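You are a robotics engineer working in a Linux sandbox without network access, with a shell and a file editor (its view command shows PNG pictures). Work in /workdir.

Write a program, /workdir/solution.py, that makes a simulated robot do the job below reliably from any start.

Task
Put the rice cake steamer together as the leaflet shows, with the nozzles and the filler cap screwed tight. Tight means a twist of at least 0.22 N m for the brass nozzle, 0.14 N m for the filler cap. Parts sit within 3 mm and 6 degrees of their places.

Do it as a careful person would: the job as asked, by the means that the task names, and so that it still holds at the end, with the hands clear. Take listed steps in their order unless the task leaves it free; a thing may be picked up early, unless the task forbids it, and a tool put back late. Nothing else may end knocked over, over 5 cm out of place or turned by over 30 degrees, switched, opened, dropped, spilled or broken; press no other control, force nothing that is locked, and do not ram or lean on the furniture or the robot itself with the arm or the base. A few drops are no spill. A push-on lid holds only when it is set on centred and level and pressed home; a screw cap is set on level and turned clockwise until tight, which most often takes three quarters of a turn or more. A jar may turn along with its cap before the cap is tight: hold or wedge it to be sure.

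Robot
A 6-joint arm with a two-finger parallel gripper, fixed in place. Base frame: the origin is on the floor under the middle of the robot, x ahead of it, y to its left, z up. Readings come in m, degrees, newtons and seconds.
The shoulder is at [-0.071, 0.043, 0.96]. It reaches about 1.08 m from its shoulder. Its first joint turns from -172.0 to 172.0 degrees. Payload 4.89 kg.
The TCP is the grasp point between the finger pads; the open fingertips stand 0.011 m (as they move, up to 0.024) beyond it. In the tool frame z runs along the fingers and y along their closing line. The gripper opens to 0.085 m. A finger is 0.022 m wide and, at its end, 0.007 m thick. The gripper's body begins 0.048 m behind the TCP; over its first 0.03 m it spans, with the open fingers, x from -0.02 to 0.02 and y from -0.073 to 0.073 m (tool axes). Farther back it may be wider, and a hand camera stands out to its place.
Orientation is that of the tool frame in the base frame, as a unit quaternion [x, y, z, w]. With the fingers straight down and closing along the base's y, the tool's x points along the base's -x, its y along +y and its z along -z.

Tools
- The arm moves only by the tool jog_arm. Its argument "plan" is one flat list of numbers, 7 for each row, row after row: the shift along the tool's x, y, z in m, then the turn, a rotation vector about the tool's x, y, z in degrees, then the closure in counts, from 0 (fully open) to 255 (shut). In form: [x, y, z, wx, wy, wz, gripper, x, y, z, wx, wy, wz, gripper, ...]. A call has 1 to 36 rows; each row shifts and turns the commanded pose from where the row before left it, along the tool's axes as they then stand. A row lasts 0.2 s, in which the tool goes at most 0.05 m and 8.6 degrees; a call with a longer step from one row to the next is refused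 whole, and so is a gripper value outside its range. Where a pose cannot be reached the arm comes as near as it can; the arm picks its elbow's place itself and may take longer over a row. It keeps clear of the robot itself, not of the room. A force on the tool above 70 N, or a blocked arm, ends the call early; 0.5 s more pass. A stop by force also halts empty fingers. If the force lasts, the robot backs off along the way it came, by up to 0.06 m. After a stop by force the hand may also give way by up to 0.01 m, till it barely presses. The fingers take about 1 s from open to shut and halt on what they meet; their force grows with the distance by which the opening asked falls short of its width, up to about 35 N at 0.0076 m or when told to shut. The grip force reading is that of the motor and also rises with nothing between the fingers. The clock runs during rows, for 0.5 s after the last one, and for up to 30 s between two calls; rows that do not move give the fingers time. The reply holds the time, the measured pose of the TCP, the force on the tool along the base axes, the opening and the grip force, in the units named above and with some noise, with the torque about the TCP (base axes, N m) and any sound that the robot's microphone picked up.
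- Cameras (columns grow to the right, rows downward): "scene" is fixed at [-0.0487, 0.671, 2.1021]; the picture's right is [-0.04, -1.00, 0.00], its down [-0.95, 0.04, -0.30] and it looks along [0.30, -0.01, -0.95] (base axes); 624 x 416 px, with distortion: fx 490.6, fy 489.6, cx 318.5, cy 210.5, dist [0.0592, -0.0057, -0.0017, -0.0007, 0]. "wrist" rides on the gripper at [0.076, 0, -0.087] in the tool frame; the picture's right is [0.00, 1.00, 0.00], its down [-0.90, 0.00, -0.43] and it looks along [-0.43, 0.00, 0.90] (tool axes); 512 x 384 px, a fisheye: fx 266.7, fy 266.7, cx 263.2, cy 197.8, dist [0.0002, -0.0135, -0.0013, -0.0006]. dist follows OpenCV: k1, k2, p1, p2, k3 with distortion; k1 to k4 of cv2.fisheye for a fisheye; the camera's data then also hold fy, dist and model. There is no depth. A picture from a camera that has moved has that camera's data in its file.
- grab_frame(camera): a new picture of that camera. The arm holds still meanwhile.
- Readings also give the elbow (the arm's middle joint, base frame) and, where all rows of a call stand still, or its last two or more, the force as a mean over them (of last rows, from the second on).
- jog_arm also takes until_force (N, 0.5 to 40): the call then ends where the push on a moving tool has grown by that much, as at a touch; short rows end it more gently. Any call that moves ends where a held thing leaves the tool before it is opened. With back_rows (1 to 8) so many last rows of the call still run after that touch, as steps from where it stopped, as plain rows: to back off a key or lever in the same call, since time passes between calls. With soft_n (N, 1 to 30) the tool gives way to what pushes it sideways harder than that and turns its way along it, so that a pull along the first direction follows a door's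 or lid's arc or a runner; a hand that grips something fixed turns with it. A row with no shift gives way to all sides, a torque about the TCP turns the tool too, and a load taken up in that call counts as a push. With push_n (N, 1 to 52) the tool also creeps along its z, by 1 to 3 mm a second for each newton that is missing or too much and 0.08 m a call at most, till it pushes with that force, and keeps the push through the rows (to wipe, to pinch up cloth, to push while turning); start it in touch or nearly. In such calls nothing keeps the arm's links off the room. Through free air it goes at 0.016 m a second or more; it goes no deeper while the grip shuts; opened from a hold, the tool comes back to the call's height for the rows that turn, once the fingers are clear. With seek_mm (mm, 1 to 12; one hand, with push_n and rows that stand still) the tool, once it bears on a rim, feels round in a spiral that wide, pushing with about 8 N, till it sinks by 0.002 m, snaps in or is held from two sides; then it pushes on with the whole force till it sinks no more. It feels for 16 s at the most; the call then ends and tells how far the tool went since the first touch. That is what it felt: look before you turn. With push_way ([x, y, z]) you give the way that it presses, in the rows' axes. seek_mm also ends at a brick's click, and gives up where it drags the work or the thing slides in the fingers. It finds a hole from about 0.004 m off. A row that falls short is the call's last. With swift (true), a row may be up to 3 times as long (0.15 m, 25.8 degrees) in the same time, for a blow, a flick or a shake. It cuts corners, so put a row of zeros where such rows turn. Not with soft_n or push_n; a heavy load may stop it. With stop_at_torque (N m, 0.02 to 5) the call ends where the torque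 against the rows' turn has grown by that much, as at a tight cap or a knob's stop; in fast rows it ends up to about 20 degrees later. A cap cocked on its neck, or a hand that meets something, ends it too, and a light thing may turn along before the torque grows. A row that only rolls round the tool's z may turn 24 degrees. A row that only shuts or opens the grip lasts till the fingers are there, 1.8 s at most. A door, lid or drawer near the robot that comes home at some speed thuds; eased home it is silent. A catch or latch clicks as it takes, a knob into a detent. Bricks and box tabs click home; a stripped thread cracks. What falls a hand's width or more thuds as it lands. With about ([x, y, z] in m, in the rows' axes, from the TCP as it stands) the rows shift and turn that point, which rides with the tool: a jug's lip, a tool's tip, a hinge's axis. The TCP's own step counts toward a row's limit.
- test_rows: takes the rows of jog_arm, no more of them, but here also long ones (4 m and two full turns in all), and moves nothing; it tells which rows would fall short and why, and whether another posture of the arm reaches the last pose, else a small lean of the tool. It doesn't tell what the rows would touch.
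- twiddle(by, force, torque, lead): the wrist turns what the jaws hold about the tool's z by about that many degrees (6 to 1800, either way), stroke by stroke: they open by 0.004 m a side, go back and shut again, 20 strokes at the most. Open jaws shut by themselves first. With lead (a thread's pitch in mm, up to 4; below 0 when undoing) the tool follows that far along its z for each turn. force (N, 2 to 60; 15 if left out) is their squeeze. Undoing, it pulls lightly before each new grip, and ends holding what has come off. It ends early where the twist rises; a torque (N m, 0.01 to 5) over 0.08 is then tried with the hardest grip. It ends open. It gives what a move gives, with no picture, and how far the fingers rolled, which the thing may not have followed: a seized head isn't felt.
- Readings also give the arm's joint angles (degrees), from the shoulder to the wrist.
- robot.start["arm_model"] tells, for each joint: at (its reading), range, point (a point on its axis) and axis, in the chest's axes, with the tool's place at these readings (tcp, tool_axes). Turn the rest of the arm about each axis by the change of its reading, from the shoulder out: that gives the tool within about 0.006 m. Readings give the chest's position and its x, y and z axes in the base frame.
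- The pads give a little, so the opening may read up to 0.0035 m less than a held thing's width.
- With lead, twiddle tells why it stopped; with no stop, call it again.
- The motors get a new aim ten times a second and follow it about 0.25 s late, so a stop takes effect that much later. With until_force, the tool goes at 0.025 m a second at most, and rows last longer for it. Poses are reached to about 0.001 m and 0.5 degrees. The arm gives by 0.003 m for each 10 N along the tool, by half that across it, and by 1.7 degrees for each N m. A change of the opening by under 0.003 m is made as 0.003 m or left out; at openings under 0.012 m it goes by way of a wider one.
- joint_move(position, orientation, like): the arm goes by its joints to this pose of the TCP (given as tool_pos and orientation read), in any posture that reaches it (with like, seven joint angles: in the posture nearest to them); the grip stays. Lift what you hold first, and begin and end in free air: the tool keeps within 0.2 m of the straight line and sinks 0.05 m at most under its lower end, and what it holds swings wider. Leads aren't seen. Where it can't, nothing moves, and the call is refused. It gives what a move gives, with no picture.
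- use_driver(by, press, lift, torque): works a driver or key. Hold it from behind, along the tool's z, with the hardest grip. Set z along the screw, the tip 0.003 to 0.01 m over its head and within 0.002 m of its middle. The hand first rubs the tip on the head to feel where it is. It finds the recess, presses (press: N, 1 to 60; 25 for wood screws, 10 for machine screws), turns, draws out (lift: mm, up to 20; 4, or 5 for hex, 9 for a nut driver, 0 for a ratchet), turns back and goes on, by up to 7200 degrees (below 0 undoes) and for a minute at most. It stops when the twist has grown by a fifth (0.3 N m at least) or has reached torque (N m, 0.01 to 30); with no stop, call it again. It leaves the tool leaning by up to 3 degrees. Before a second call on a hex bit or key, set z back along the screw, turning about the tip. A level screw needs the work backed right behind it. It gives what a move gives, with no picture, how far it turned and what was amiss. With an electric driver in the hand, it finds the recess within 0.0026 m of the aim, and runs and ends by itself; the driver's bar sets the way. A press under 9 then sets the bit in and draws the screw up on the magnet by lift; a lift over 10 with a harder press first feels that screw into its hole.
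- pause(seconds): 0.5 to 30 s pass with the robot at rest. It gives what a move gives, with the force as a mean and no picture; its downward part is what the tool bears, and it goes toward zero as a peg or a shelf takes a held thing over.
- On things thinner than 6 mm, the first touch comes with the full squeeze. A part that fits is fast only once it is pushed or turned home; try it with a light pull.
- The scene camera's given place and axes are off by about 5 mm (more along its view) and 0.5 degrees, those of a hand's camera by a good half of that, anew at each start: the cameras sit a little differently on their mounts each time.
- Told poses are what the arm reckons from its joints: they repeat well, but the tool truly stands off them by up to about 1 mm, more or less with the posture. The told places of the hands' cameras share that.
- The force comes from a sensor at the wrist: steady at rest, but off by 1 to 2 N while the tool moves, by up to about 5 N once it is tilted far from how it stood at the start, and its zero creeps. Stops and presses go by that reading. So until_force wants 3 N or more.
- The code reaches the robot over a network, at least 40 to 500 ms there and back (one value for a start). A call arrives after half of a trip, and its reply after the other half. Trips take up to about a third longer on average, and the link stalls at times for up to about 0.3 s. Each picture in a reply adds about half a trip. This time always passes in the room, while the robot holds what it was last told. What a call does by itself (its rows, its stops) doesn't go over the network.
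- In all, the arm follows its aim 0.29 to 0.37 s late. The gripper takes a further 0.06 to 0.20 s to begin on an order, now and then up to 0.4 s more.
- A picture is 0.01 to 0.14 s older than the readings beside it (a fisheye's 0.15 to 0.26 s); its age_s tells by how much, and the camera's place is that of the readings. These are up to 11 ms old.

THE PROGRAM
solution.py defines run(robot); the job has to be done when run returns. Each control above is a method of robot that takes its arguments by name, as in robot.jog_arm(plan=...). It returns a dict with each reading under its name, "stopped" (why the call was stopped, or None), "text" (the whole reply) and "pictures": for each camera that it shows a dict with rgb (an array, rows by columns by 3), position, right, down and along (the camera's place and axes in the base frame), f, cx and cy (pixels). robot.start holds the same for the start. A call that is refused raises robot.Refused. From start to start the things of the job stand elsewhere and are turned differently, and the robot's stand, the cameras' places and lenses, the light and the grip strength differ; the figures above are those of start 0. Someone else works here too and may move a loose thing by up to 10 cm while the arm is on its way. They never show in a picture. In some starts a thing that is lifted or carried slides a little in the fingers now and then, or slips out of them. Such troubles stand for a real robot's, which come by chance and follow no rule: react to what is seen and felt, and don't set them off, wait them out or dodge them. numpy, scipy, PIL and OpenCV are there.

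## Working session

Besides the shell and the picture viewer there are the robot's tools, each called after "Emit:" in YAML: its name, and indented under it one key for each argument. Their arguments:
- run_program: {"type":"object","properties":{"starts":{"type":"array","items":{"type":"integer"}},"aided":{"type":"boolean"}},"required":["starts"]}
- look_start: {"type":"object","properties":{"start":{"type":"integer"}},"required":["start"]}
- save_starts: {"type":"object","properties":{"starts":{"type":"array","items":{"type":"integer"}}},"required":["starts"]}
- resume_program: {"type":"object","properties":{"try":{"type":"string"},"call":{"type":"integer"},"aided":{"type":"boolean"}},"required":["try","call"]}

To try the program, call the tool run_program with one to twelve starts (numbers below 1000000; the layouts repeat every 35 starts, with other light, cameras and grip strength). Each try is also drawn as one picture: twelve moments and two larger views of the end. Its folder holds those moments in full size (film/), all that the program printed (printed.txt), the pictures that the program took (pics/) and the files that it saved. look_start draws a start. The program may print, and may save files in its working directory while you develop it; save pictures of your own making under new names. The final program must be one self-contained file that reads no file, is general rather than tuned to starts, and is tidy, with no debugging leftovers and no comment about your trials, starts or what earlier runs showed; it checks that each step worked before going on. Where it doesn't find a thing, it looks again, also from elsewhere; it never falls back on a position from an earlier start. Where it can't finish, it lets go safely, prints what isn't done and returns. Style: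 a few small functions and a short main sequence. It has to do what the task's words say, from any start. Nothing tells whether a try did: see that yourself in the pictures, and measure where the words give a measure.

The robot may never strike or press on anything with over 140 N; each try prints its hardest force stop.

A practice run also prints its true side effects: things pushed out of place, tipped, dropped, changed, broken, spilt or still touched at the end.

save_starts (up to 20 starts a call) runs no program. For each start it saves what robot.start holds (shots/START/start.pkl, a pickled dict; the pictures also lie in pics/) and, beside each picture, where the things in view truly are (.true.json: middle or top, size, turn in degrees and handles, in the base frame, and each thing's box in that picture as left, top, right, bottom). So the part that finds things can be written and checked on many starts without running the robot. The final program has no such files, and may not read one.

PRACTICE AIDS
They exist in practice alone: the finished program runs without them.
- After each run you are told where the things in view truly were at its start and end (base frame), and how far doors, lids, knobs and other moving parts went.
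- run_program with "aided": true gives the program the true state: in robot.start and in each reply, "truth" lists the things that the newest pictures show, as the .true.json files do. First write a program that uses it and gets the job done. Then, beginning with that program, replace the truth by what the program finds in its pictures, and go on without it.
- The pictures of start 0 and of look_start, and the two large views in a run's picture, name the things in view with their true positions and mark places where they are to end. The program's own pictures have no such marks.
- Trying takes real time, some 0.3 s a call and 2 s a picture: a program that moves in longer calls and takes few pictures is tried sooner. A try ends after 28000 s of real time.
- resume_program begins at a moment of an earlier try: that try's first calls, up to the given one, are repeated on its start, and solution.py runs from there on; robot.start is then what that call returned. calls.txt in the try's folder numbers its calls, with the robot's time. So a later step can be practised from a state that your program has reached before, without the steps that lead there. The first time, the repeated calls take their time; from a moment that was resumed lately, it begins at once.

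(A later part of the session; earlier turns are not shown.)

```bash
cd /workdir; cat src/50_job.py src/60_steps.py
```

```text
# ---------------------------------------------------------------- the bench

@dataclass
class Seat:
    """Where parts of a kind go (mm, in the boiler's frame), the height over that where they begin to slide on,
    the height where a thread takes them, and the twist (N m) that they are tightened with."""
    places: np.ndarray
    entry: float
    thread: float = 0.0
    twist: float = 0.0


SEATS = {'dish': Seat(np.array([UP * 78]), 18), 'nozzle': Seat(STUDS + UP * 81, 13, 5, 0.28),
         'cap': Seat(np.array([UP * 82]), 14, 5, 0.2), 'tube': Seat(STUDS + UP * 93, 20),
         'sleeve': Seat(STUDS + UP * 133, 70), 'stick': Seat(np.array([HOLDER + UP * 20]), 44.5)}
GOOD_FIT = 0.78
TRAY = 4 * MM


class Bench:
    """The arm, and where things were last seen: the boiler with what is on it, the loose parts, the part in hand."""

    def __init__(self, robot):
        self.arm = Arm(robot)
        self.body = self.arm.body
        self.boiler, self.loose, self.load = None, [], None
        self.open_seats = {kind: list(seat.places) for kind, seat in SEATS.items()}

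    def things(self, *but):
        return [t for t in [self.boiler, *self.loose] if t is not None and t not in but]

    def travel(self, goal, opening=None):
        """Takes the hand to a pose by a free way, and sets the fingers to an opening on arriving."""
        arm = self.arm
        path = route(self.body, arm.aim, goal, max(arm.opening, opening or 0), self.things(), self.load)
        if not arm.follow(path + [opening] * (opening is not None), rest=1 if opening else 2):
            raise Trouble(f'the arm was stopped on its way ({arm.stopped})')

    def look_at(self, point, distance, roll, tilt):
        """A picture of a point from about that distance, with the last joint at about roll."""
        axes = hand_axes(self.body.outward(point) + 180 - roll, tilt)
        self.travel(self.body.drawn_in(pose_of(point - axes @ (0.076 - 0.3 * distance, 0, 0.95 * distance - 0.087),
                                               axes), 0.025))
        return self.arm.look()

    def note_loose(self, view):
        """Takes in the loose parts that a view shows; a part at a new place replaces one that is not seen."""
        middle = np.r_[view.pose[:2, 3] + 0.3 * view.pose[:2, 2] * (view.pose[2, 3] - self.table), self.table + TRAY]
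        for kind, seats in self.open_seats.items():
            seen = []
            for pose, quality, _ in detect(view, kind, middle, 0.28, [self.boiler], len(seats) + 2) if seats else []:
                if (quality > GOOD_FIT and apart(pose, self.boiler.pose) > 0.12
                        and all(apart(pose, t.pose) > 1.7 * t.shape.radius * MM for t in seen)):
                    seen.append(Thing(kind, pose, STANDS.get(kind, ())))
            unseen = [t for t in self.loose if t.kind == kind
                      and all(apart(t.pose, s.pose) > 1.7 * t.shape.radius * MM for s in seen)]
            unseen.sort(key=lambda t: len(outline(view, t)[0]))
            self.loose = [t for t in self.loose if t.kind != kind] + (seen + unseen)[:len(seats)]
        dev_loose(self, view)  #DEV

    @property
    def table(self):
        return self.boiler.foot[2]

    @property
    def held(self):
        return self.load.at(self.arm.tool @ self.load.pose)


def find_boiler(bench):
    """Finds the boiler in the scene picture, else by looking round with the hand's camera."""
    arm = bench.arm
    ahead = np.r_[arm.tool[:2, 3], 0.74]
    place, score = spot(View(arm.robot.start['pictures']['scene']), 'boiler', ahead, 0.9, 3 * MM, 1)[0]
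    print('scene', place, score)  #DEV
    around = [np.r_[bench.body.base[:2], 0.74] + polar(0.75, bench.body.outward(ahead) + swing)
              for swing in (-25, 5, -55, 35, -85)]
    for point in [place] * (score > 0.05) + around:
        view = bench.look_at(point, 0.36, 0, -5)
        for pose, quality, _ in detect(view, 'boiler', point, 0.3, count=2)[:1]:
            print('boiler', pose[:3, 3], quality)  #DEV
            if quality > 0.65:
                bench.boiler = Thing('boiler', pose)
                return
    raise Trouble('the boiler was not found')


def calibrate(bench):
    """Finds how the hand's camera sits, from pictures of the boiler with the hand turned five ways."""
    arm, boiler = bench.arm, bench.boiler
    top = boiler.foot + UP * 0.08
    views = [bench.look_at(top, *way) for way in ((0.2, 0, -20), (0.22, -75, 0), (0.2, -150, 22),
                                                  (0.22, 75, 0), (0.2, 150, 22))]
    frame, step = pose_of(boiler.foot), np.zeros(12)
    for _ in range(3):
        step, pose, quality = refine(views, boiler, step, np.array([5, 5, 3, 0, 0, 5, 3, 3, 3, .5, .5, .5]), frame, ())
    print('calibration', step.round(2), pose[:3, 3].round(4), quality)  #DEV
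    if quality < GOOD_FIT:
        return False
    arm.mount, boiler.pose = nudge(step[6:]), pose
    return True


def survey(bench):
    """Looks at the table on both sides of the boiler until all parts are seen."""
    outward = bench.body.outward(bench.boiler.foot)
    for roll, tilt in ((140, 15), (0, -10), (-100, 5)):
        for side in (-1, 1):
            bench.note_loose(bench.look_at(bench.boiler.foot + polar(0.29, outward + side * 95), 0.32, roll, tilt))
        if len(bench.loose) == sum(map(len, bench.open_seats.values())):
            return


# ---------------------------------------------------------------- the steps

def goals_at(bench, kind, place):
    """The ways in which a part may go on its seat: turned as it fits, and with a first turn if it is screwed."""
    first_turn = (0, -20, -40) if SEATS[kind].twist else (0,)
    return [[bench.boiler.pose @ pose_of(place * MM, turn(UP * (yaw + more))) for more in first_turn]
            for yaw in range(0, 360, 120 if kind == 'dish' else 10)]


def fetch(bench, kind, place):
    """Picks up a loose part of a kind. Gives the pose that it is to take, in the boiler's frame."""
    arm, grip = bench.arm, GRIPS[kind]
    rise, opening = UP * (SHAPES[kind].height - grip.low + 22) * MM, (grip.width + grip.play) * MM
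    for _ in range(6):
        plans = [(*plan_grasp(bench.body, part, goals_at(bench, kind, place), (SEATS[kind].entry + 15) * MM,
                              bench.things(part), bench.body.roll(arm.tool)), part)
                 for part in bench.loose if part.kind == kind]
        cost, grasp, goal, part = min(plans, key=lambda plan: plan[0], default=(np.inf,) * 4)
        if cost == np.inf:
            survey(bench)
            continue
        dev_plan(bench, cost, grasp, goal, part)  #DEV
        bench.travel(shifted(part.pose @ grasp, rise), opening)
        view = arm.look()
        pose, quality = fit(view, part, (2, 2, 0.3, 0, 0, 2 * (kind == 'dish')), bench.things(part))
        dev_fit(bench, view, 'pick', part, pose, quality)  #DEV
        if quality < 0.7:
            bench.loose.remove(part)
            survey(bench)
            continue
        part.pose = pose
        if arm.follow([shifted(pose @ grasp, rise - UP * 0.005), pose @ grasp], 0.005, until_force=5):
            arm.follow([0.0])
            dev_state(arm, 'shut')  #DEV
            if abs(arm.opening / MM - grip.width) < 2.6:
                bench.loose.remove(part)
                bench.load = Thing(kind, np.linalg.inv(arm.tool) @ pose)
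                bench.load.pose[1, 3] = np.linalg.inv(grasp)[1, 3]
                arm.follow([shifted(arm.aim, UP * 0.028)], 0.01)
                return np.linalg.inv(bench.boiler.pose) @ goal
        arm.follow([opening, shifted(arm.aim, rise)], 0.01)
    raise Trouble(f'no {kind} could be picked up')


def measure_load(bench, view):
    """Finds how the part sits in the fingers: as it was, unless the picture shows that it has slid."""
    arm = bench.arm
    spread = np.array((2, 0.7, 2, 2, 3, 2) if bench.load.kind == 'dish' else (2, 0.5, 2, 0.5, 3, 0))
    kept, slid = (fit(view, bench.held, spread * share, (), arm.tool @ pose_of((0, 0, 0.012))) for share in (0.2, 1))
    pose, quality = slid if slid[1] > kept[1] + 0.06 else kept
    dev_fit(bench, view, 'held', bench.held, pose, quality, '%.2f/%.2f' % (kept[1], slid[1]))  #DEV
    bench.load.pose = np.linalg.inv(arm.tool) @ pose
    return quality


def measure_boiler(bench, view):
    pose, quality = fit(view, bench.boiler, (1.5, 1.5, 0.3, 0, 0, 0.7), [bench.held] if bench.load else [])
    dev_fit(bench, view, 'boiler', bench.boiler, pose, quality)  #DEV
    if quality > 0.6:
        bench.boiler.pose = pose
    return quality


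def set_on(bench, goal):
    """Brings the part in hand over its seat and lets it down until it bears there."""
    arm, kind = bench.arm, bench.load.kind
    seat = SEATS[kind]

    def tool_at(height):
        return shifted(bench.boiler.pose @ goal @ np.linalg.inv(bench.load.pose), UP * height * MM)

    back = polar(-(bench.load.shape.radius + 10) * MM, bearing(tool_at(0)[:3, 0]))
    bench.travel(bench.body.drawn_in(shifted(tool_at(seat.entry + 28), back)))
    view = arm.look()
    measure_load(bench, view)
    measure_boiler(bench, view)
    for _ in range(3):
        arm.follow([tool_at(seat.entry + 14), tool_at(seat.entry + 7)], 0.025, rest=2)
        measure_load(bench, arm.look())
        arm.settle(tool_at(seat.entry + 4))
        dev_err(arm, tool_at(seat.entry + 4))  #DEV
        heights = [seat.entry + 4]
        while heights[-1] > seat.thread - 8:
            near = heights[-1] > seat.entry - 5 or heights[-1] < seat.thread + 6
            heights.append(heights[-1] - (1.3 if near else 4))
        arm.follow([tool_at(height) for height in heights], until_force=4)
        short = (arm.tool[2, 3] - tool_at(seat.thread)[2, 3]) / MM
        dev_state(arm, 'down, short by %.1f' % short)  #DEV
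        if short < 4 or kind == 'cap':
            return
        arm.follow([tool_at(seat.entry + 6)], 0.005)
    raise Trouble(f'the {kind} does not go on its seat')


def twist_on(arm, axis):
    """The torque about an upright axis, against a clockwise turn."""
    return (arm.torque + np.cross(arm.tool[:3, 3] - axis, arm.force))[2]


def tighten(arm, axis, twist, degrees):
    """Grips a part that is screwed down and turns it on by small steps. Gives the greatest twist that it took."""
    idle, most = twist_on(arm, axis), 0.0
    arm.follow([0.0])
    for _ in range(degrees // 4):
        arm.follow(helix(arm.aim, axis, 4), rest=1)
        most = max(most, twist_on(arm, axis) - idle)
        dev_state(arm, 'nudge %.3f' % (twist_on(arm, axis) - idle))  #DEV
        if most > twist:
            break
    return most


PITCH = 1.7 * MM


def screw(bench, goal):
    """Screws the part in hand down, stroke by stroke, until it takes its twist."""
    arm, kind = bench.arm, bench.load.kind
    seat, eased = SEATS[kind], (GRIPS[kind].width + EASE) * MM
    part = Thing(kind, pose_of(moved(bench.boiler.pose, goal[:3, 3])))
    height = max(bench.held.foot[2] - part.foot[2], 0)
    arm.follow(helix(arm.aim, part.foot, 40, 1 * MM), stop_at_torque=0.15)
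    dev_state(arm, 'first turn')  #DEV
    bench.load = None
    grasp, degrees = plan_stroke(bench.body, part, bench.things())
    print('   stroke', degrees, 'tilt', 180 - lean_of(grasp), 'height', height)  #DEV
    arm.follow([eased, shifted(arm.aim, UP * 0.028)], 0.015)
    dev_peek(bench, part)  #DEV
    bench.travel(shifted(part.pose @ grasp, UP * (height + 0.028)))
    arm.settle(shifted(part.pose @ grasp, UP * height))
    for _ in range(1800 // degrees + 1):
        start, drop = shifted(part.pose @ grasp, UP * height), min(PITCH * degrees / 360, height)
        arm.follow([0.0])
        snug = not arm.follow(helix(start, part.foot, degrees, drop), stop_at_torque=0.15)
        done = (bearing(start[:3, 1]) - bearing(arm.aim[:3, 1]) + 10) % 360 - 10
        dev_state(arm, 'stroke %.0f %.3f' % (done, twist_on(arm, part.foot)))  #DEV
        dev_peek(bench, part)  #DEV
        height -= drop * done / degrees
        start = shifted(part.pose @ grasp, UP * height)
        arm.follow([eased, *helix(start, part.foot, done)[-2::-1], start], rest=1)
        if snug:
            most = tighten(arm, part.foot, seat.twist, min(degrees, 60))
            arm.follow([eased])
            if most > 0.87 * seat.twist:
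                return
            arm.follow([start])
    raise Trouble(f'the {kind} does not get tight')


def check(bench, kind, goal):
    """Lifts the open hand off a part and sees that it sits in its place; it then counts as part of the boiler."""
    arm = bench.arm
    part, bench.load = Thing(kind, bench.boiler.pose @ goal), None
    clear = SHAPES[kind].height - GRIPS[kind].low + 14 + 30 * (kind == 'sleeve')
    arm.follow([(GRIPS[kind].width + EASE) * MM, bench.body.drawn_in(shifted(arm.aim, UP * clear * MM), 0.003)],
               0.015, rest=2)
    view = arm.look()
    pose, quality = fit(view, part, (1.5, 1.5, 3, 0.5, 0.5, 0), [bench.boiler])
    dev_fit(bench, view, 'check', part, pose, quality)  #DEV
    x0, y0, z0 = goal[:3, 3] / MM
    bench.boiler.fitted += tuple((x + x0, y + y0, foot + z0, top + z0, *rest)
                                 for x, y, foot, top, *rest in part.solids)


def fit_part(bench, kind):
    """Takes a part of a kind and fits it to the farthest seat that is open."""
    seats = bench.open_seats[kind]
    seats.sort(key=lambda place: np.linalg.norm(moved(bench.boiler.pose, place * MM) - bench.body.base))
    goal = fetch(bench, kind, seats[-1])
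    set_on(bench, goal)
    if SEATS[kind].twist:
        dev_save(bench, 'set')  #DEV
        screw(bench, goal)
    check(bench, kind, goal)
    seats.pop()
    dev_save(bench, kind + ' done')  #DEV


def assemble(bench):
    for kind, seats in bench.open_seats.items():
        while seats:
            fit_part(bench, kind)


def run(robot):
    robot = Counted(robot)  #DEV
    bench = Bench(robot)
    try:
        find_boiler(bench)
        calibrate(bench)
        survey(bench)
        dev_save(bench, 'surveyed')  #DEV
        assemble(bench)
    except Trouble as trouble:
        print('Not done:', trouble)
    bench.arm.follow([bench.body.drawn_in(shifted(bench.arm.aim, UP * 0.08))])
```

```bash
cd /workdir; cat dev/devhooks.py dev/build.py dev/ed.py dev/tv.py dev/t2.py dev/t_plan.py dev/x4.py; nproc; free -g
```

```text
import pickle as _pk
np.set_printoptions(suppress=True, precision=4, linewidth=200)
NAMES={'steamer boiler':'boiler','drip dish':'dish','bamboo tube':'tube','rattan sleeve':'sleeve','push stick':'stick','brass nozzle':'nozzle','filler cap':'cap'}
_N=[0]; _TR=[None]; import time as _tm; _T0=_tm.time()
def dev_reply(arm, reply):
    extra=[l for l in reply['text'].split('\n') if l.split(':')[0] not in ('time_s','mean force','tool_pos','orientation','force','wrist_torque','opening','gripper_force','joint angles','elbow','chest position','chest axes',"joints allow a turn about the tool's z of") and l.strip()]
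    if extra: print('   t=%.1f'%reply['time_s'],' | '.join(extra)[:230])
def dev_state(arm,tag):
    print('   %s t=%.1f p=%s F=%s T=%s w=%.1f sq=%.0f'%(tag,arm.reply['time_s'],(arm.tool[:3,3]*1000).round(1),arm.force,arm.torque,arm.opening*1000,arm.squeeze))
def dev_draw(view,things,tag,others=()):
    s=2
    im=cv2.resize(np.asarray(view.lens['rgb'])[:,:,::-1],None,fx=s,fy=s,interpolation=cv2.INTER_CUBIC)
    for t in things:
        p,n=outline(view,t,[o for o in list(things)+list(others) if o is not t])
        if len(p):
            for q in view.pixels(moved(t.pose,p)): cv2.circle(im,tuple(int(v) for v in np.rint(((q+.5)*s-.5)*16)),10,(0,255,0),-1,cv2.LINE_AA,4)
    _N[0]+=1
    cv2.imwrite('v%03d_%s.jpg'%(_N[0],tag),im,[cv2.IMWRITE_JPEG_QUALITY,88])
    lens={k:v for k,v in view.lens.items()}
    _pk.dump(dict(lens=lens,pose=view.pose,tool=view.tool,opening=view.opening,things=[(t.kind,t.pose,t.fitted) for t in things],others=[(t.kind,t.pose,t.fitted) for t in others],truth=_TR[0]),open('v%03d_%s.pkl'%(_N[0],tag),'wb'))
def dev_loose(bench,view):
    print('   loose',' '.join('%s(%.1f,%.1f)'%(t.kind,t.foot[0]*1000,t.foot[1]*1000) for t in bench.loose))
    dev_draw(view,bench.loose,'loose')

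class Counted:
    def __init__(s,robot,n=0,start=None): s._r=robot; s.n=n; s.start=start or robot.start; s.last=robot.start
    def __getattr__(s,name):
        f=getattr(s._r,name)
        def g(**k):
            s.n+=1; r=f(**k)
            if 'tool_pos' in r: s.last=r
            if name=='grab_frame': _TR[0]=r.get('truth')
            return r
        return g
def dev_save(bench,tag):
    a=bench.arm
    st=dict(n=a.robot.n,start=a.robot.start,last={k:v for k,v in a.robot.last.items() if k!='pictures'},mount=a.mount,aim=a.aim,closure=a.closure,boiler=bench.boiler.pose,fitted=bench.boiler.fitted,seats=bench.open_seats,loose=[(t.kind,t.pose) for t in bench.loose],load=(bench.load.kind,bench.load.pose) if bench.load else None)
    _pk.dump(st,open('state_%d.pkl'%a.robot.n,'wb')); print('== saved',tag,'call',a.robot.n,'t=%.0f real=%.0f cpu=%.0f'%(a.reply['time_s'],_tm.time()-_T0,_tm.process_time()))
def dev_load(robot,path):
    st=_pk.load(open(path,'rb'))
    bench=Bench(Counted(robot,st['n'],st['start'])); a=bench.arm
    a.read(st['last']); a.robot.last=st['last']; a.mount,a.aim,a.closure=st['mount'],st['aim'],st['closure']
    bench.boiler=Thing('boiler',st['boiler'],st['fitted']); bench.open_seats=st['seats']; bench.loose=[Thing(*t) for t in st['loose']]; bench.load=Thing(*st['load']) if st['load'] else None
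    return bench

def dev_plan(bench,cost,grasp,goal,part):
    b=bench.body; a,c=part.pose@grasp,goal@grasp
    print('plan %s (%.0f,%.0f) cost %.1f tilt %.0f pick slack %.0f roll %.0f place slack %.0f roll %.0f'%(part.kind,*part.foot[:2]*1000,cost,np.degrees(np.arcsin(grasp[2,0])),b.slack(a)*1000,b.roll(a),b.slack(c)*1000,b.roll(c)))
def dev_truth(kind,pose):
    T=[t for t in _TR[0] or [] if NAMES.get(t['name'])==kind]
    if not T or kind=='boiler': return ''
    c=moved(pose,UP*SHAPES[kind].height/2000)
    t=min(T,key=lambda t:np.linalg.norm(c-t['centre']))
    return 'err %s tilt %s'%(((c-t['centre'])*1000).round(1),t.get('tilt'))
def dev_fit(bench,view,tag,thing,pose,q,note=''):
    print('   '+note,'%s %s q %.2f moved %s turn %s lean %.1f %s [v%d]'%(tag,thing.kind,q,((pose-thing.pose)[:3,3]*1000).round(1),turn_of(pose[:3,:3]@thing.pose[:3,:3].T).round(1),lean_of(pose),dev_truth(thing.kind,pose),_N[0]+1))
    dev_draw(view,[thing.at(pose)],tag+'_'+thing.kind,[] if tag=='held' else [t for t in bench.things(thing)+([bench.held] if bench.load else [])])
def dev_err(arm,pose):
    print('   off',((arm.tool-pose)[:3,3]*1000).round(1),turn_of(arm.tool[:3,:3]@pose[:3,:3].T).round(1))

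PEEK=[False]
def dev_peek(bench,part):
    if PEEK[0]:
        bench.arm.look()
        print('      truth',[(t['centre'],t['yaw'],t['tilt']) for t in _TR[0] or [] if NAMES.get(t['name']) in (part.kind,'boiler') and np.hypot(*(part.foot-t['centre'])[:2])<0.06])
import sys,glob,re
final='final' in sys.argv
extra=[a for a in sys.argv[1:] if a.endswith('.py')]
s=''.join(open(f).read() for f in sorted(glob.glob('src/*.py')))
if final: s=''.join(l for l in s.splitlines(True) if '#DEV' not in l).rstrip()+'\n'
else: s+=open('dev/devhooks.py').read()+''.join(open(f).read() for f in extra)
open('solution.py','w').write(s)
compile(s,'solution.py','exec')
def sub(path,a,b,n=1):
    s=open(path).read(); assert s.count(a)>=1,(path,a); open(path,'w').write(s.replace(a,b) if n==0 else s.replace(a,b,n))
def cut(path,a,b,new):
    s=open(path).read(); i=s.index(a); j=s.index(b,i) if b else len(s); open(path,'w').write(s[:i]+new+s[j:])
import sys,glob,pickle,time
exec(open('solution.py').read())
def loadv(f):
    d=pickle.load(open(f,'rb'))
    v=View(d['lens'],np.eye(4),d['tool'],d['opening']); v.pose=d['pose']
    return v,[Thing(*t) for t in d['things']],[Thing(*t) for t in d['others']],d.get('truth')
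def crop(v,things,others=(),s=5,half=60,dots=True):
    c=v.pixels(moved(things[0].pose,UP*things[0].shape.height/2000)); x0,y0=int(c[0]-half),int(c[1]-half)
    M=np.array([[s,0,-(x0-.5)*s-.5],[0,s,-(y0-.5)*s-.5]],float)
    im=cv2.warpAffine((np.sqrt(np.asarray(v.lens['rgb'])[:,:,::-1]/255.)*255).astype(np.uint8),M,(2*half*s,2*half*s),flags=cv2.INTER_CUBIC)
    for t in things if dots else []:
        p,n=outline(v,t,others)
        if not len(p): continue
        px=v.pixels(moved(t.pose,p)); g,w=find_edges(v,px,n,1.5)
        for q,gg,ww in zip(px,g,w):
            col=(0,255,0) if abs(gg)<0.9 and ww>0.4 else (0,255,255) if abs(gg)<0.9 else (0,0,255)
            cv2.circle(im,tuple(int(a) for a in np.rint((M@np.r_[q,1])*16)),22,col,-1,cv2.LINE_AA,4)
    return im
def mont(ims,cols,out='dev/a.png'):
    h=max(i.shape[0] for i in ims);w=max(i.shape[1] for i in ims)
    ims=[cv2.copyMakeBorder(i,0,h-i.shape[0],0,w-i.shape[1],0) for i in ims]
    while len(ims)%cols: ims.append(np.zeros_like(ims[0]))
    cv2.imwrite(out,np.vstack([np.hstack(ims[i:i+cols]) for i in range(0,len(ims),cols)]))
exec(open('dev/tv.py').read())
for f in sys.argv[1:]:
    v,T,O,tr=loadv(f)
    b=[t for t in tr if 'boiler' in t['name']]
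    oth=[Thing('boiler',pose_of([*b[0]['centre'][:2],.74],turn(UP*b[0]['yaw']))@pose_of((0,-.002,0)))] if b else []
    middle=np.r_[v.pose[:2,3]+0.3*v.pose[:2,2]*(v.pose[2,3]-.74),.744]
    print(f[5:25],end=' ')
    for kind in list(SHAPES)[1:]:
        tt=[t for t in tr if NAMES.get(t['name'])==kind and np.hypot(*(middle-t['centre'])[:2])<0.25]
        F=detect(v,kind,middle,0.28,oth,len(SEATS[kind].places)+2)
        used=[]
        if tt or any(f[1]>0.6 for f in F): print('|',kind,end=' ')
        for t in tt:
            m=[i for i,(p,q,s) in enumerate(F) if np.hypot(*(p[:3,3]-t['centre'])[:2])<0.006]; used+=m
            print('%.2f'%F[m[0]][1] if m else 'MISS',end=' ')
        print(*['false(%.2f s%.2f %.0fmm)'%(q,s,min([1000*np.hypot(*(p[:3,3]-t['centre'])[:2]) for t in tr if NAMES.get(t['name'])==kind],default=999)) for i,(p,q,s) in enumerate(F) if i not in used and q>0.6],end=' ')
    print()
import sys,json,pickle,time
sys.argv=sys.argv[:1]+sys.argv[1:]
exec(open('solution.py').read())
class R: pass
for s in map(int,sys.argv[1:]):
    r=R(); r.start=pickle.load(open(f'shots/{s}/start.pkl','rb'))
    bench=Bench(r)
    for t in json.load(open(f'shots/{s}/pics/000_scene.true.json'))['things']:
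        k=NAMES.get(t['name'])
        if not k: continue
        p=pose_of([*t['centre'][:2],t['foot_top_z'][0]],turn(UP*t['yaw']*(k in('boiler','dish'))))
        if k=='boiler': bench.boiler=Thing(k,p@pose_of((0,-0.002,0)))
        else: bench.loose.append(Thing(k,p))
    print('start',s,end=': ')
    t0=time.time()
    for kind,seats in bench.open_seats.items():
        while seats:
            seats.sort(key=lambda place: np.linalg.norm(moved(bench.boiler.pose, place * MM) - bench.body.base))
            place=seats.pop()
            plans=[(*plan_grasp(bench.body,part,goals_at(bench,kind,place),(SEATS[kind].entry+15)*MM,bench.things(part),0),part) for part in bench.loose if part.kind==kind]
            cost,grasp,goal,part=min(plans,key=lambda p:p[0])
            bench.loose.remove(part)
            print(kind[:3],'%.0f'%cost,'t%.0f'%np.degrees(np.arcsin(grasp[2,0])) if cost<np.inf else '!!!!',end=' ')
            if SEATS[kind].twist:
                st=plan_stroke(bench.body,Thing(kind,pose_of(moved(bench.boiler.pose,place*MM))),bench.things())
                print('[%d t%.0f]'%(len(st)*4,np.degrees(np.arcsin(st[0][2,0])) if len(st) else 99),end=' ')
            x0,y0,z0=place
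            bench.boiler.fitted+=tuple((x+x0,y+y0,f+z0,t+z0,*rest) for x,y,f,t,*rest in part.solids)
            print('|',end=' ')
    print('%.0fs'%(time.time()-t0))
def assemble(bench):
    PEEK[0]=True
    fit_part(bench,'cap')
    fit_part(bench,'stick')
2
               total        used        free      shared  buff/cache   available
Mem:               3           0           3           0           0           3
Swap:              0           0           0
```

```bash
cd /workdir; cat runs/011_start0/printed.txt | cut -c1-200 | head -150; ls runs/011_start0 | head -30
```

```text
scene [0.4506 0.7783 0.74  ] 0.1983165293931961
boiler [0.4603 0.7714 0.74  ] 0.8526813983917236
calibration [ 1.44 -0.11 -0.6   0.    0.    0.01  0.02 -1.02 -2.36 -0.3  -0.25 -0.26] [0.4617 0.7713 0.7394] 0.9609211683273315
   loose cap(652.2,616.3) tube(623.6,521.7) tube(574.6,574.5) tube(672.8,468.7) sleeve(602.1,414.0) stick(720.2,543.7)
   loose dish(248.3,969.3) nozzle(162.9,871.8) nozzle(215.6,825.5) nozzle(110.3,917.6) cap(652.2,616.3) tube(623.6,521.7) tube(574.6,574.5) tube(672.8,468.7) sleeve(602.1,414.0) stick(720.2,543.7)
   loose dish(248.3,969.3) nozzle(162.9,871.8) nozzle(215.6,825.5) nozzle(110.3,917.6) cap(652.0,616.6) tube(623.8,522.1) tube(574.6,574.8) tube(673.0,469.4) sleeve(602.1,414.0) stick(718.5,543.1)
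   loose dish(248.5,969.6) nozzle(109.8,918.2) nozzle(215.3,825.5) nozzle(162.5,871.7) cap(652.0,616.6) tube(623.8,522.1) tube(574.6,574.8) tube(673.0,469.4) sleeve(602.1,414.0) stick(718.5,543.1)
   loose dish(248.5,969.6) nozzle(109.8,918.2) nozzle(215.3,825.5) nozzle(162.5,871.7) cap(651.8,616.9) tube(672.7,469.0) tube(623.4,522.0) tube(573.9,575.0) sleeve(510.5,515.3) sleeve(559.6,462.4) sl
   loose dish(248.5,969.1) nozzle(215.8,825.4) nozzle(110.0,917.8) nozzle(162.7,871.5) cap(651.8,616.9) tube(672.7,469.0) tube(623.4,522.0) tube(573.9,575.0) sleeve(510.5,515.3) sleeve(559.6,462.4) sl
== saved surveyed call 25 t=82 real=218 cpu=13
plan dish (249,969) cost 5.8 tilt -12 pick slack 33 roll -74 place slack 140 roll -83
   pick dish q 0.99 moved [0.1 0.3 0.3] turn [ 0.   0.  -0.1] lean 0.0 err [ 0.7  0.4 -0.3] tilt 0 [v7]
   shut t=100.5 p=[205.1 902.6 773.9] F=[ 0.5 -0.6  0.7] T=[-0.1   0.1   0.03] w=4.0 sq=32
   held dish q 0.98 moved [-0.4 -0.6 -0.8] turn [-0.2  0.6  0.2] lean 0.7 err [ 1.   0.9 -1. ] tilt 0 [v8]
   held dish q 0.93 moved [ 0.1 -0.1  0.3] turn [ 0.   0.1 -0. ] lean 0.4 err [ 0.3 -0.4 -0.7] tilt 1 [v9]
   boiler boiler q 0.88 moved [-0.2 -0.1 -0.1] turn [ 0.   0.  -0.1] lean 0.0  [v10]
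   held dish q 0.98 moved [-0.2 -0.  -0.3] turn [-0.3 -0.1 -0.1] lean 0.4 err [ 0.4  0.7 -0.2] tilt 1 [v11]
   off [0.4 0.5 0.1] [ 0.1 -0.2  0. ]
   t=116.1 stopped in row 15: the force on the tool changed by as much as was asked; the commanded pose now lies on the row's line, as far along as the tool got
   down, short by 0.6 t=116.1 p=[407.6 713.5 848.1] F=[ 0.  -0.5 -1.8] T=[-0.05  0.14  0.02] w=4.0 sq=32
   check dish q 1.00 moved [ 0.   1.8 -1.5] turn [ 0.1 -0.1 -0. ] lean 0.1 err [ 0.5  1.9 -2.1] tilt 0 [v12]
== saved dish done call 48 t=120 real=362 cpu=15
plan nozzle (110,918) cost 5.9 tilt -12 pick slack 37 roll -64 place slack 43 roll -31
   pick nozzle q 0.97 moved [ 0.  -0.3  0.1] turn [0. 0. 0.] lean 0.0 err [ 0.1  0.5 -0.5] tilt 0 [v13]
   shut t=136.4 p=[112.4 915.2 784.2] F=[ 0.3 -0.1 -0.6] T=[0.07 0.07 0.02] w=22.1 sq=35
   held nozzle q 0.86 moved [ 0.   0.4 -0.1] turn [-0.  -0.2 -0. ] lean 0.2 err [-0.2  1.  -0.6] tilt 0 [v14]
   held nozzle q 0.95 moved [0.  0.5 0. ] turn [ 1.1 -0.1  0. ] lean 1.0 err [ 0.1  0.8 -0.7] tilt 0 [v15]
   boiler boiler q 0.89 moved [ 0.1 -0.1  0.1] turn [0. 0. 0.] lean 0.0  [v16]
   held nozzle q 0.95 moved [ 0.   0.5 -0.5] turn [-0.7  0.1  0. ] lean 0.7 err [ 0.5  1.3 -1.1] tilt 1 [v17]
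   off [ 0.   0.2 -0. ] [-0.1  0.2  0. ]
   t=152.7 stopped in row 11: the force on the tool changed by as much as was asked; the commanded pose now lies on the row's line, as far along as the tool got
   down, short by -0.4 t=152.7 p=[485.  815.8 866.4] F=[-0.3 -0.2 -1.9] T=[ 0.   -0.01  0.01] w=22.1 sq=35
== saved set call 67 t=153 real=483 cpu=16
   first turn t=155.8 p=[482.8 816.7 866.3] F=[ 1.9  0.7 -2.4] T=[ 0.08 -0.06  0.01] w=22.1 sq=35
   stroke 140 tilt 16.0 height 0.004496294477927099
   stroke -0.025 t=176.2 p=[480.3 818.  865.6] F=[-3.2  0.1  0.1] T=[-0.06  0.06 -0.02] w=22.1 sq=35
   open -0.064 t=178.8 p=[481.9 817.8 866. ] F=[-1.1  0.6  0.5] T=[-0.06 -0.13 -0.06] w=31.7 sq=0
   stroke -0.036 t=194.7 p=[481.3 818.2 864.5] F=[-1.   1.   0.6] T=[-0.02 -0.07 -0.03] w=22.1 sq=34
   open -0.043 t=197.1 p=[481.3 818.2 864.5] F=[-0.6  0.5  0.8] T=[-0.04 -0.06 -0.04] w=31.7 sq=0
   stroke 0.007 t=213.0 p=[481.7 818.2 864. ] F=[-4.5 -0.7 -0.1] T=[ 0.   -0.09  0.01] w=22.1 sq=35
   open -0.043 t=215.4 p=[483.  818.2 864.9] F=[-0.9  0.6  0.1] T=[-0.06 -0.13 -0.04] w=31.7 sq=0
   stroke -0.001 t=231.0 p=[482.1 818.3 863.3] F=[ 2.4  1.  -0.5] T=[-0.01 -0.07  0.  ] w=22.1 sq=35
   open -0.042 t=233.6 p=[481.8 817.7 863.9] F=[-0.5  0.4  0.3] T=[-0.04 -0.06 -0.04] w=31.7 sq=0
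   stroke 0.000 t=249.7 p=[482.4 818.5 862.8] F=[2.6 0.8 0. ] T=[ 0.   -0.04  0.  ] w=22.1 sq=35
   open -0.042 t=251.9 p=[481.3 818.3 864. ] F=[-0.6  0.3 -0.2] T=[ 0.   -0.1  -0.04] w=31.7 sq=0
   stroke -0.024 t=268.7 p=[481.9 818.2 861.9] F=[3.1 2.1 0.2] T=[-0.04 -0.09 -0.02] w=22.1 sq=35
   open -0.053 t=271.5 p=[481.9 818.2 861.9] F=[-0.6  0.5  0.3] T=[-0.05 -0.08 -0.05] w=31.7 sq=0
   stroke -0.015 t=287.3 p=[481.7 818.2 861.3] F=[3.2 2.3 1.4] T=[-0.03 -0.07 -0.01] w=22.1 sq=35
   open -0.064 t=289.9 p=[481.8 818.1 861.3] F=[-0.9  0.7  0.2] T=[-0.07 -0.13 -0.06] w=31.7 sq=0
   stroke -0.055 t=306.7 p=[481.7 818.1 860.8] F=[-4.3 -0.3 -1.5] T=[-0.03 -0.1  -0.05] w=22.1 sq=35
   open -0.043 t=309.7 p=[482.1 818.4 861.3] F=[-0.7  0.6  0.3] T=[-0.06 -0.08 -0.04] w=31.7 sq=0
   t=325.3 stopped in row 26: the torque grew by the amount asked; the commanded pose is now the measured one
   stroke -0.172 t=325.3 p=[482.  816.6 861.5] F=[-0.2  0.5  0.7] T=[-0.08 -0.12 -0.17] w=21.1 sq=35
   nudge 0.178 t=326.6 p=[482.  816.6 861.5] F=[-0.5  0.3  0.3] T=[-0.08 -0.12  0.18] w=21.1 sq=35
   nudge 0.218 t=328.1 p=[482.  816.8 861.5] F=[-0.1  0.5  0.5] T=[-0.02 -0.1   0.22] w=21.6 sq=35
   nudge 0.256 t=329.4 p=[481.8 816.9 861.5] F=[-1.1  0.3  0.2] T=[-0.1  -0.12  0.26] w=21.6 sq=35
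   nudge 0.246 t=330.7 p=[481.7 817.1 861.5] F=[-1.   0.3  0.9] T=[-0.13 -0.02  0.25] w=21.6 sq=35
   nudge 0.247 t=332.0 p=[481.9 817.1 861.6] F=[0.4 1.2 0.3] T=[-0.13 -0.05  0.25] w=22.1 sq=34
   nudge 0.146 t=333.3 p=[481.8 817.2 861.6] F=[-0.8  0.7  0.8] T=[-0.17 -0.04  0.15] w=22.1 sq=34
   nudge 0.137 t=334.6 p=[481.9 817.5 861.6] F=[-0.5  0.6  0.4] T=[-0.13 -0.04  0.14] w=22.1 sq=35
   nudge 0.127 t=335.9 p=[481.5 817.5 861.6] F=[0.1 0.7 0.1] T=[-0.05 -0.13  0.13] w=22.1 sq=35
   open -0.076 t=338.2 p=[481.5 817.5 861.6] F=[-1.   1.  -0.2] T=[-0.11 -0.14 -0.07] w=31.7 sq=0
   t=348.7 stopped in row 2: the torque grew by the amount asked; the commanded pose is now the measured one
   stroke -0.203 t=348.7 p=[488.4 816.4 861.2] F=[ 1.   1.3 -0.4] T=[-0.08  0.09 -0.21] w=22.1 sq=35
   nudge 0.164 t=350.0 p=[488.3 816.4 861.2] F=[0.1 1.3 0.2] T=[-0.18  0.1   0.16] w=22.1 sq=35
   nudge 0.074 t=351.3 p=[488.2 816.2 861.1] F=[ 0.4  1.1 -0.6] T=[0.   0.02 0.07] w=22.1 sq=35
   nudge 0.093 t=352.6 p=[488.1 816.2 861.1] F=[ 0.4  0.6 -0.3] T=[-0.15  0.15  0.09] w=22.1 sq=35
   nudge 0.053 t=353.9 p=[488.  816.1 861.1] F=[ 0.3  0.9 -0.3] T=[-0.17  0.16  0.05] w=21.6 sq=34
   nudge 0.051 t=355.2 p=[487.9 816.  861.1] F=[ 0.   0.4 -0.3] T=[ 0.07 -0.01  0.05] w=21.6 sq=35
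   nudge 0.275 t=356.5 p=[487.7 816.1 861.1] F=[0.2 1.8 0.3] T=[-0.15  0.17  0.27] w=21.1 sq=35
   nudge 0.293 t=357.8 p=[487.7 815.8 861.1] F=[ 0.7  0.1 -0.4] T=[-0.04  0.02  0.29] w=21.6 sq=35
   open 0.030 t=360.1 p=[487.7 815.7 861.1] F=[-0.1  0.  -0.5] T=[-0.01  0.03  0.03] w=30.7 sq=0
   check nozzle q 0.88 moved [ 0.3  1.  -1.3] turn [ 0.1 -0.  -0. ] lean 0.1 err [-0.2  1.5 -1.8] tilt 0 [v18]
== saved nozzle done call 171 t=362 real=1587 cpu=17
plan nozzle (216,825) cost 3.7 tilt 0 pick slack 85 roll -70 place slack 69 roll -94
   pick nozzle q 0.96 moved [-0.  -0.3  0. ] turn [0. 0. 0.] lean 0.0 err [ 0.8  0.1 -0.6] tilt 0 [v19]
   shut t=377.5 p=[215.9 825.  782.2] F=[-0.6  0.9  1. ] T=[-0.12 -0.05  0.03] w=22.1 sq=34
   held nozzle q 0.89 moved [0.3 0.5 0. ] turn [0.5 0.6 0. ] lean 0.8 err [-0.1 -0.5 -0. ] tilt 0 [v20]
   held nozzle q 0.88 moved [-0.5  0.2 -0.3] turn [0.2 0.2 0. ] lean 0.5 err [ 0.5  0.2 -0.6] tilt 1 [v21]
   boiler boiler q 0.85 moved [0.5 0.1 0.1] turn [ 0.   0.  -0.4] lean 0.0  [v22]
   held nozzle q 0.95 moved [-0.  -0.1 -0.2] turn [-0.  -0.1  0. ] lean 0.2 err [-0.4 -0.4 -0.7] tilt 1 [v23]
   off [-0.2 -0.3  0.3] [-0.1 -0.2 -0.1]
   t=391.5 stopped in row 11: the force on the tool changed by as much as was asked; the commanded pose now lies on the row's line, as far along as the tool got
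   down, short by -0.4 t=391.5 p=[491.5 725.3 864.3] F=[-0.4  1.1 -1.9] T=[-0.15 -0.01  0.04] w=22.1 sq=34
== saved set call 189 t=392 real=1688 cpu=19
   first turn t=395.0 p=[491.5 725.3 864.1] F=[-0.4  0.3 -2.8] T=[-0.1   0.    0.04] w=22.1 sq=35
   stroke 328 tilt 0.0 height 0.004352668026502138
   stroke 0.040 t=436.8 p=[491.5 725.8 862.5] F=[-0.5  0.2 -3.5] T=[-0.13 -0.02  0.04] w=21.6 sq=35
   open 0.020 t=439.9 p=[491.3 725.8 864. ] F=[0.  0.6 0.2] T=[-0.09  0.02  0.02] w=30.7 sq=0
   stroke 0.040 t=479.5 p=[491.4 725.9 860.7] F=[-0.9  0.3 -3.7] T=[-0.05 -0.12  0.04] w=22.1 sq=34
   open 0.009 t=482.5 p=[491.2 725.8 861.4] F=[-0.6  0.9 -0.2] T=[-0.13 -0.09  0.01] w=31.2 sq=0
   stroke 0.051 t=519.8 p=[492.3 726.7 859. ] F=[ 0.5  4.2 -0.5] T=[-0.05 -0.07  0.05] w=22.1 sq=35
   open 0.010 t=521.9 p=[492.  725.5 860.9] F=[-0.2  0.7 -0.5] T=[-0.09 -0.03  0.01] w=31.7 sq=0
   t=543.6 stopped in row 34: the torque grew by the amount asked; the commanded pose is now the measured one
   stroke -0.070 t=543.6 p=[492.2 726.3 858.9] F=[-1.   0.4 -0.4] T=[-0.01 -0.08 -0.07] w=22.1 sq=34
   nudge 0.310 t=544.9 p=[492.2 726.3 858.9] F=[-0.8  0.8 -0.5] T=[-0.09 -0.12  0.31] w=22.1 sq=35
   open 0.030 t=547.2 p=[492.2 726.3 858.9] F=[-1.1  0.5 -0.5] T=[-0.08 -0.15  0.03] w=31.2 sq=0
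   check nozzle q 0.91 moved [ 0.5  0.8 -1.4] turn [ 0. -0.  0.] lean 0.0 err [ 0.4  0.8 -1.9] tilt 0 [v24]
== saved nozzle done call 237 t=549 real=2645 cpu=20
plan nozzle (163,872) cost 4.6 tilt 0 pick slack 47 roll -35 place slack 71 roll 33
   pick nozzle q 0.96 moved [ 0.3 -0.1  0. ] turn [0. 0. 0.] lean 0.0 err [ 0.   0.4 -0.6] tilt 0 [v25]
   shut t=565.7 p=[163.  871.1 782.2] F=[-0.7  0.5  0.5] T=[-0.07 -0.13  0.02] w=22.1 sq=35
   held nozzle q 0.83 moved [-0.2  0.4 -0.1] turn [ 0.3  0.1 -0. ] lean 0.3 err [-0.1  0.  -0.4] tilt 0 [v26]
   held nozzle q 0.93 moved [0.3 0.1 0.6] turn [ 0.2 -0.8 -0. ] lean 1.1 err [ 0.7 -0.1 -0.8] tilt 0 [v27]
   boiler boiler q 0.89 moved [ 0.2 -0.   0.2] turn [0.  0.  0.4] lean 0.0  [v28]
   held nozzle q 0.92 moved [-0.4 -0.2 -0.1] turn [-0.1  0.1  0. ] lean 0.1 err [-0.  -0.3 -0.1] tilt 1 [v29]
   off [-0.5  0.2  0.4] [ 0.   0.1 -0. ]
   t=581.4 stopped in row 12: the force on the tool changed by as much as was asked; the commanded pose now lies on the row's line, as far along as the tool got
   down, short by 0.3 t=581.4 p=[408.3 767.7 864.4] F=[-1.   0.6 -0.3] T=[-0.12 -0.16  0.04] w=22.1 sq=35
== saved set call 256 t=581 real=2766 cpu=21
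   first turn t=584.5 p=[408.2 767.6 864.2] F=[ 0.4  2.4 -0.1] T=[-0.34  0.    0.02] w=22.1 sq=35
   stroke 328 tilt 8.537736562175269e-07 height 0.005065509215463337
   stroke 0.030 t=625.0 p=[408.4 767.5 863.2] F=[-1.1 -0.4 -3.4] T=[-0.05 -0.14  0.03] w=22.1 sq=35
   open 0.010 t=628.3 p=[408.2 767.4 864.1] F=[-0.8  0.4 -0.1] T=[-0.05 -0.11  0.01] w=31.7 sq=0
   stroke 0.042 t=664.1 p=[408.2 768.1 861.1] F=[-4.2 -0.6 -0.2] T=[-0.02 -0.12  0.04] w=22.1 sq=35
   open 0.010 t=666.3 p=[408.7 768.1 862.4] F=[-0.8  0.2 -0.6] T=[-0.03 -0.12  0.01] w=31.2 sq=0
   stroke 0.000 t=708.2 p=[408.4 768.1 860.2] F=[-0.3 -0.1 -3.9] T=[-0.02  0.04  0.  ] w=21.6 sq=35
   open 0.020 t=711.2 p=[408.6 767.5 860.9] F=[-1.1  0.4 -0.3] T=[-0.05 -0.15  0.02] w=30.7 sq=0
   t=736.1 stopped in row 32: the torque grew by the amount asked; the commanded pose is now the measured one
   stroke -0.010 t=736.1 p=[408.3 767.9 859.5] F=[-0.6  0.3 -0.1] T=[-0.02 -0.08 -0.01] w=21.6 sq=35
   nudge 0.040 t=737.4 p=[408.3 767.9 859.5] F=[-0.3  0.4 -0.4] T=[ 0.   -0.08  0.04] w=21.6 sq=35
   nudge 0.100 t=738.7 p=[408.3 767.9 859.5] F=[-0.6 -0.3  0. ] T=[ 0.02 -0.12  0.1 ] w=21.6 sq=36
   nudge 0.180 t=740.0 p=[408.3 767.9 859.5] F=[-0.5  0.1 -0.3] T=[ 0.03 -0.06  0.18] w=21.6 sq=35
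   nudge 0.220 t=741.3 p=[408.3 767.9 859.5] F=[-0.6  0.1  0. ] T=[-0.03 -0.18  0.22] w=21.1 sq=35
   nudge 0.260 t=742.6 p=[408.3 768.  859.5] F=[-0.2  0.5 -0.1] T=[ 0.01 -0.07  0.26] w=21.6 sq=35
   nudge 0.390 t=743.9 p=[408.3 768.  859.5] F=[-0.5  0.6 -0.4] T=[-0.07 -0.07  0.39] w=21.6 sq=35
   open 0.020 t=746.0 p=[408.3 768.  859.5] F=[-0.7  0.5 -0.1] T=[-0.08 -0.11  0.02] w=30.7 sq=0
   check nozzle q 0.94 moved [ 0.2  1.1 -2. ] turn [-0.  -0.1 -0. ] lean 0.1 err [ 0.7  0.7 -2.2] tilt 0 [v30]
== saved nozzle done call 309 t=748 real=3883 cpu=22
plan cap (652,617) cost 6.1 tilt 0 pick slack 71 roll 137 place slack 46 roll 110
   pick cap q 0.98 moved [ 0.3  0.1 -0.1] turn [0. 0. 0.] lean 0.0 err [ 0.1  0.  -0.7] tilt 0 [v31]
   shut t=767.9 p=[651.9 617.4 774. ] F=[-0.5  0.3  0.4] T=[-0.03 -0.07  0.04] w=31.7 sq=35
   held cap q 1.00 moved [-0.2 -1.4 -1.1] turn [-0.9  0.1  0. ] lean 0.9 err [-0.1 -1.3 -2.4] tilt 0 [v32]
   held cap q 0.84 moved [ 0.6 -0.4 -0.7] turn [-0.3 -0.2 -0. ] lean 0.5 err [ 1.  -1.  -2.4] tilt 1 [v33]
   boiler boiler q 0.92 moved [ 0.2  0.6 -0.3] turn [ 0.   0.  -0.3] lean 0.0  [v34]
   held cap q 0.93 moved [-0.5  0.4  0.5] turn [0.5 0.4 0. ] lean 0.8 err [ 0.8 -0.1 -1.6] tilt 2 [v35]
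   off [-0.2  0.2  0.2] [0.1 0.2 0.1]
   t=781.8 stopped in row 9: the force on the tool changed by as much as was asked; the commanded pose now lies on the row's line, as far along as the tool got
   down, short by 8.2 t=781.8 p=[461.9 772.5 863.7] F=[-0.7 -0.3 -0.1] T=[ 0.04 -0.07 -0.01] w=31.7 sq=35
   held cap q 0.93 moved [-0.  -0.3  0.1] turn [-0.5 -0.3  0. ] lean 0.8 err [ 0.8 -0.9 -1.8] tilt 0 [v36]
   off [ 0.   0.5 -0.3] [-0.3 -0.1  0.1]
   t=790.0 stopped in row 9: the force on the tool changed by as much as was asked; the commanded pose now lies on the row's line, as far along as the tool got
   down, short by 7.8 t=790.0 p=[461.7 773.  863.1] F=[-0.7  0.  -0.5] T=[-0.08 -0.06  0.02] w=31.7 sq=35
== saved set call 335 t=790 real=4064 cpu=24
   first turn t=793.1 p=[462.8 773.  863.5] F=[-0.9  0.4 -1. ] T=[-0.05 -0.12  0.01] w=31.7 sq=35
   stroke 328 tilt 0.0 height 0.013171456507255486
   stroke 0.020 t=839.0 p=[462.6 771.6 860.7] F=[-1.3 -1.1 -6.7] T=[-0.04 -0.15  0.02] w=31.2 sq=34
   open 0.020 t=843.1 p=[462.4 771.7 859.5] F=[-1.   0.4  0.1] T=[-0.06 -0.14  0.02] w=41.3 sq=0
   stroke 0.051 t=878.1 p=[462.5 772.1 858.8] F=[-3.8  0.8 -0.7] T=[-0.05  0.12  0.05] w=32.0 sq=35
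   open 0.010 t=880.5 p=[463.  772.1 860.2] F=[-0.7  0.2 -0.7] T=[-0.03 -0.11  0.01] w=40.8 sq=0
calls.txt
film
film.png
pics
printed.txt
solution.py
state_171.pkl
state_189.pkl
state_237.pkl
state_25.pkl
state_256.pkl
state_309.pkl
state_335.pkl
state_389.pkl
state_414.pkl
state_439.pkl
state_464.pkl
state_48.pkl
state_488.pkl
state_512.pkl
state_538.pkl
state_67.pkl
v001_loose.jpg
v001_loose.pkl
v002_loose.jpg
v002_loose.pkl
v003_loose.jpg
v003_loose.pkl
v004_loose.jpg
v004_loose.pkl
```

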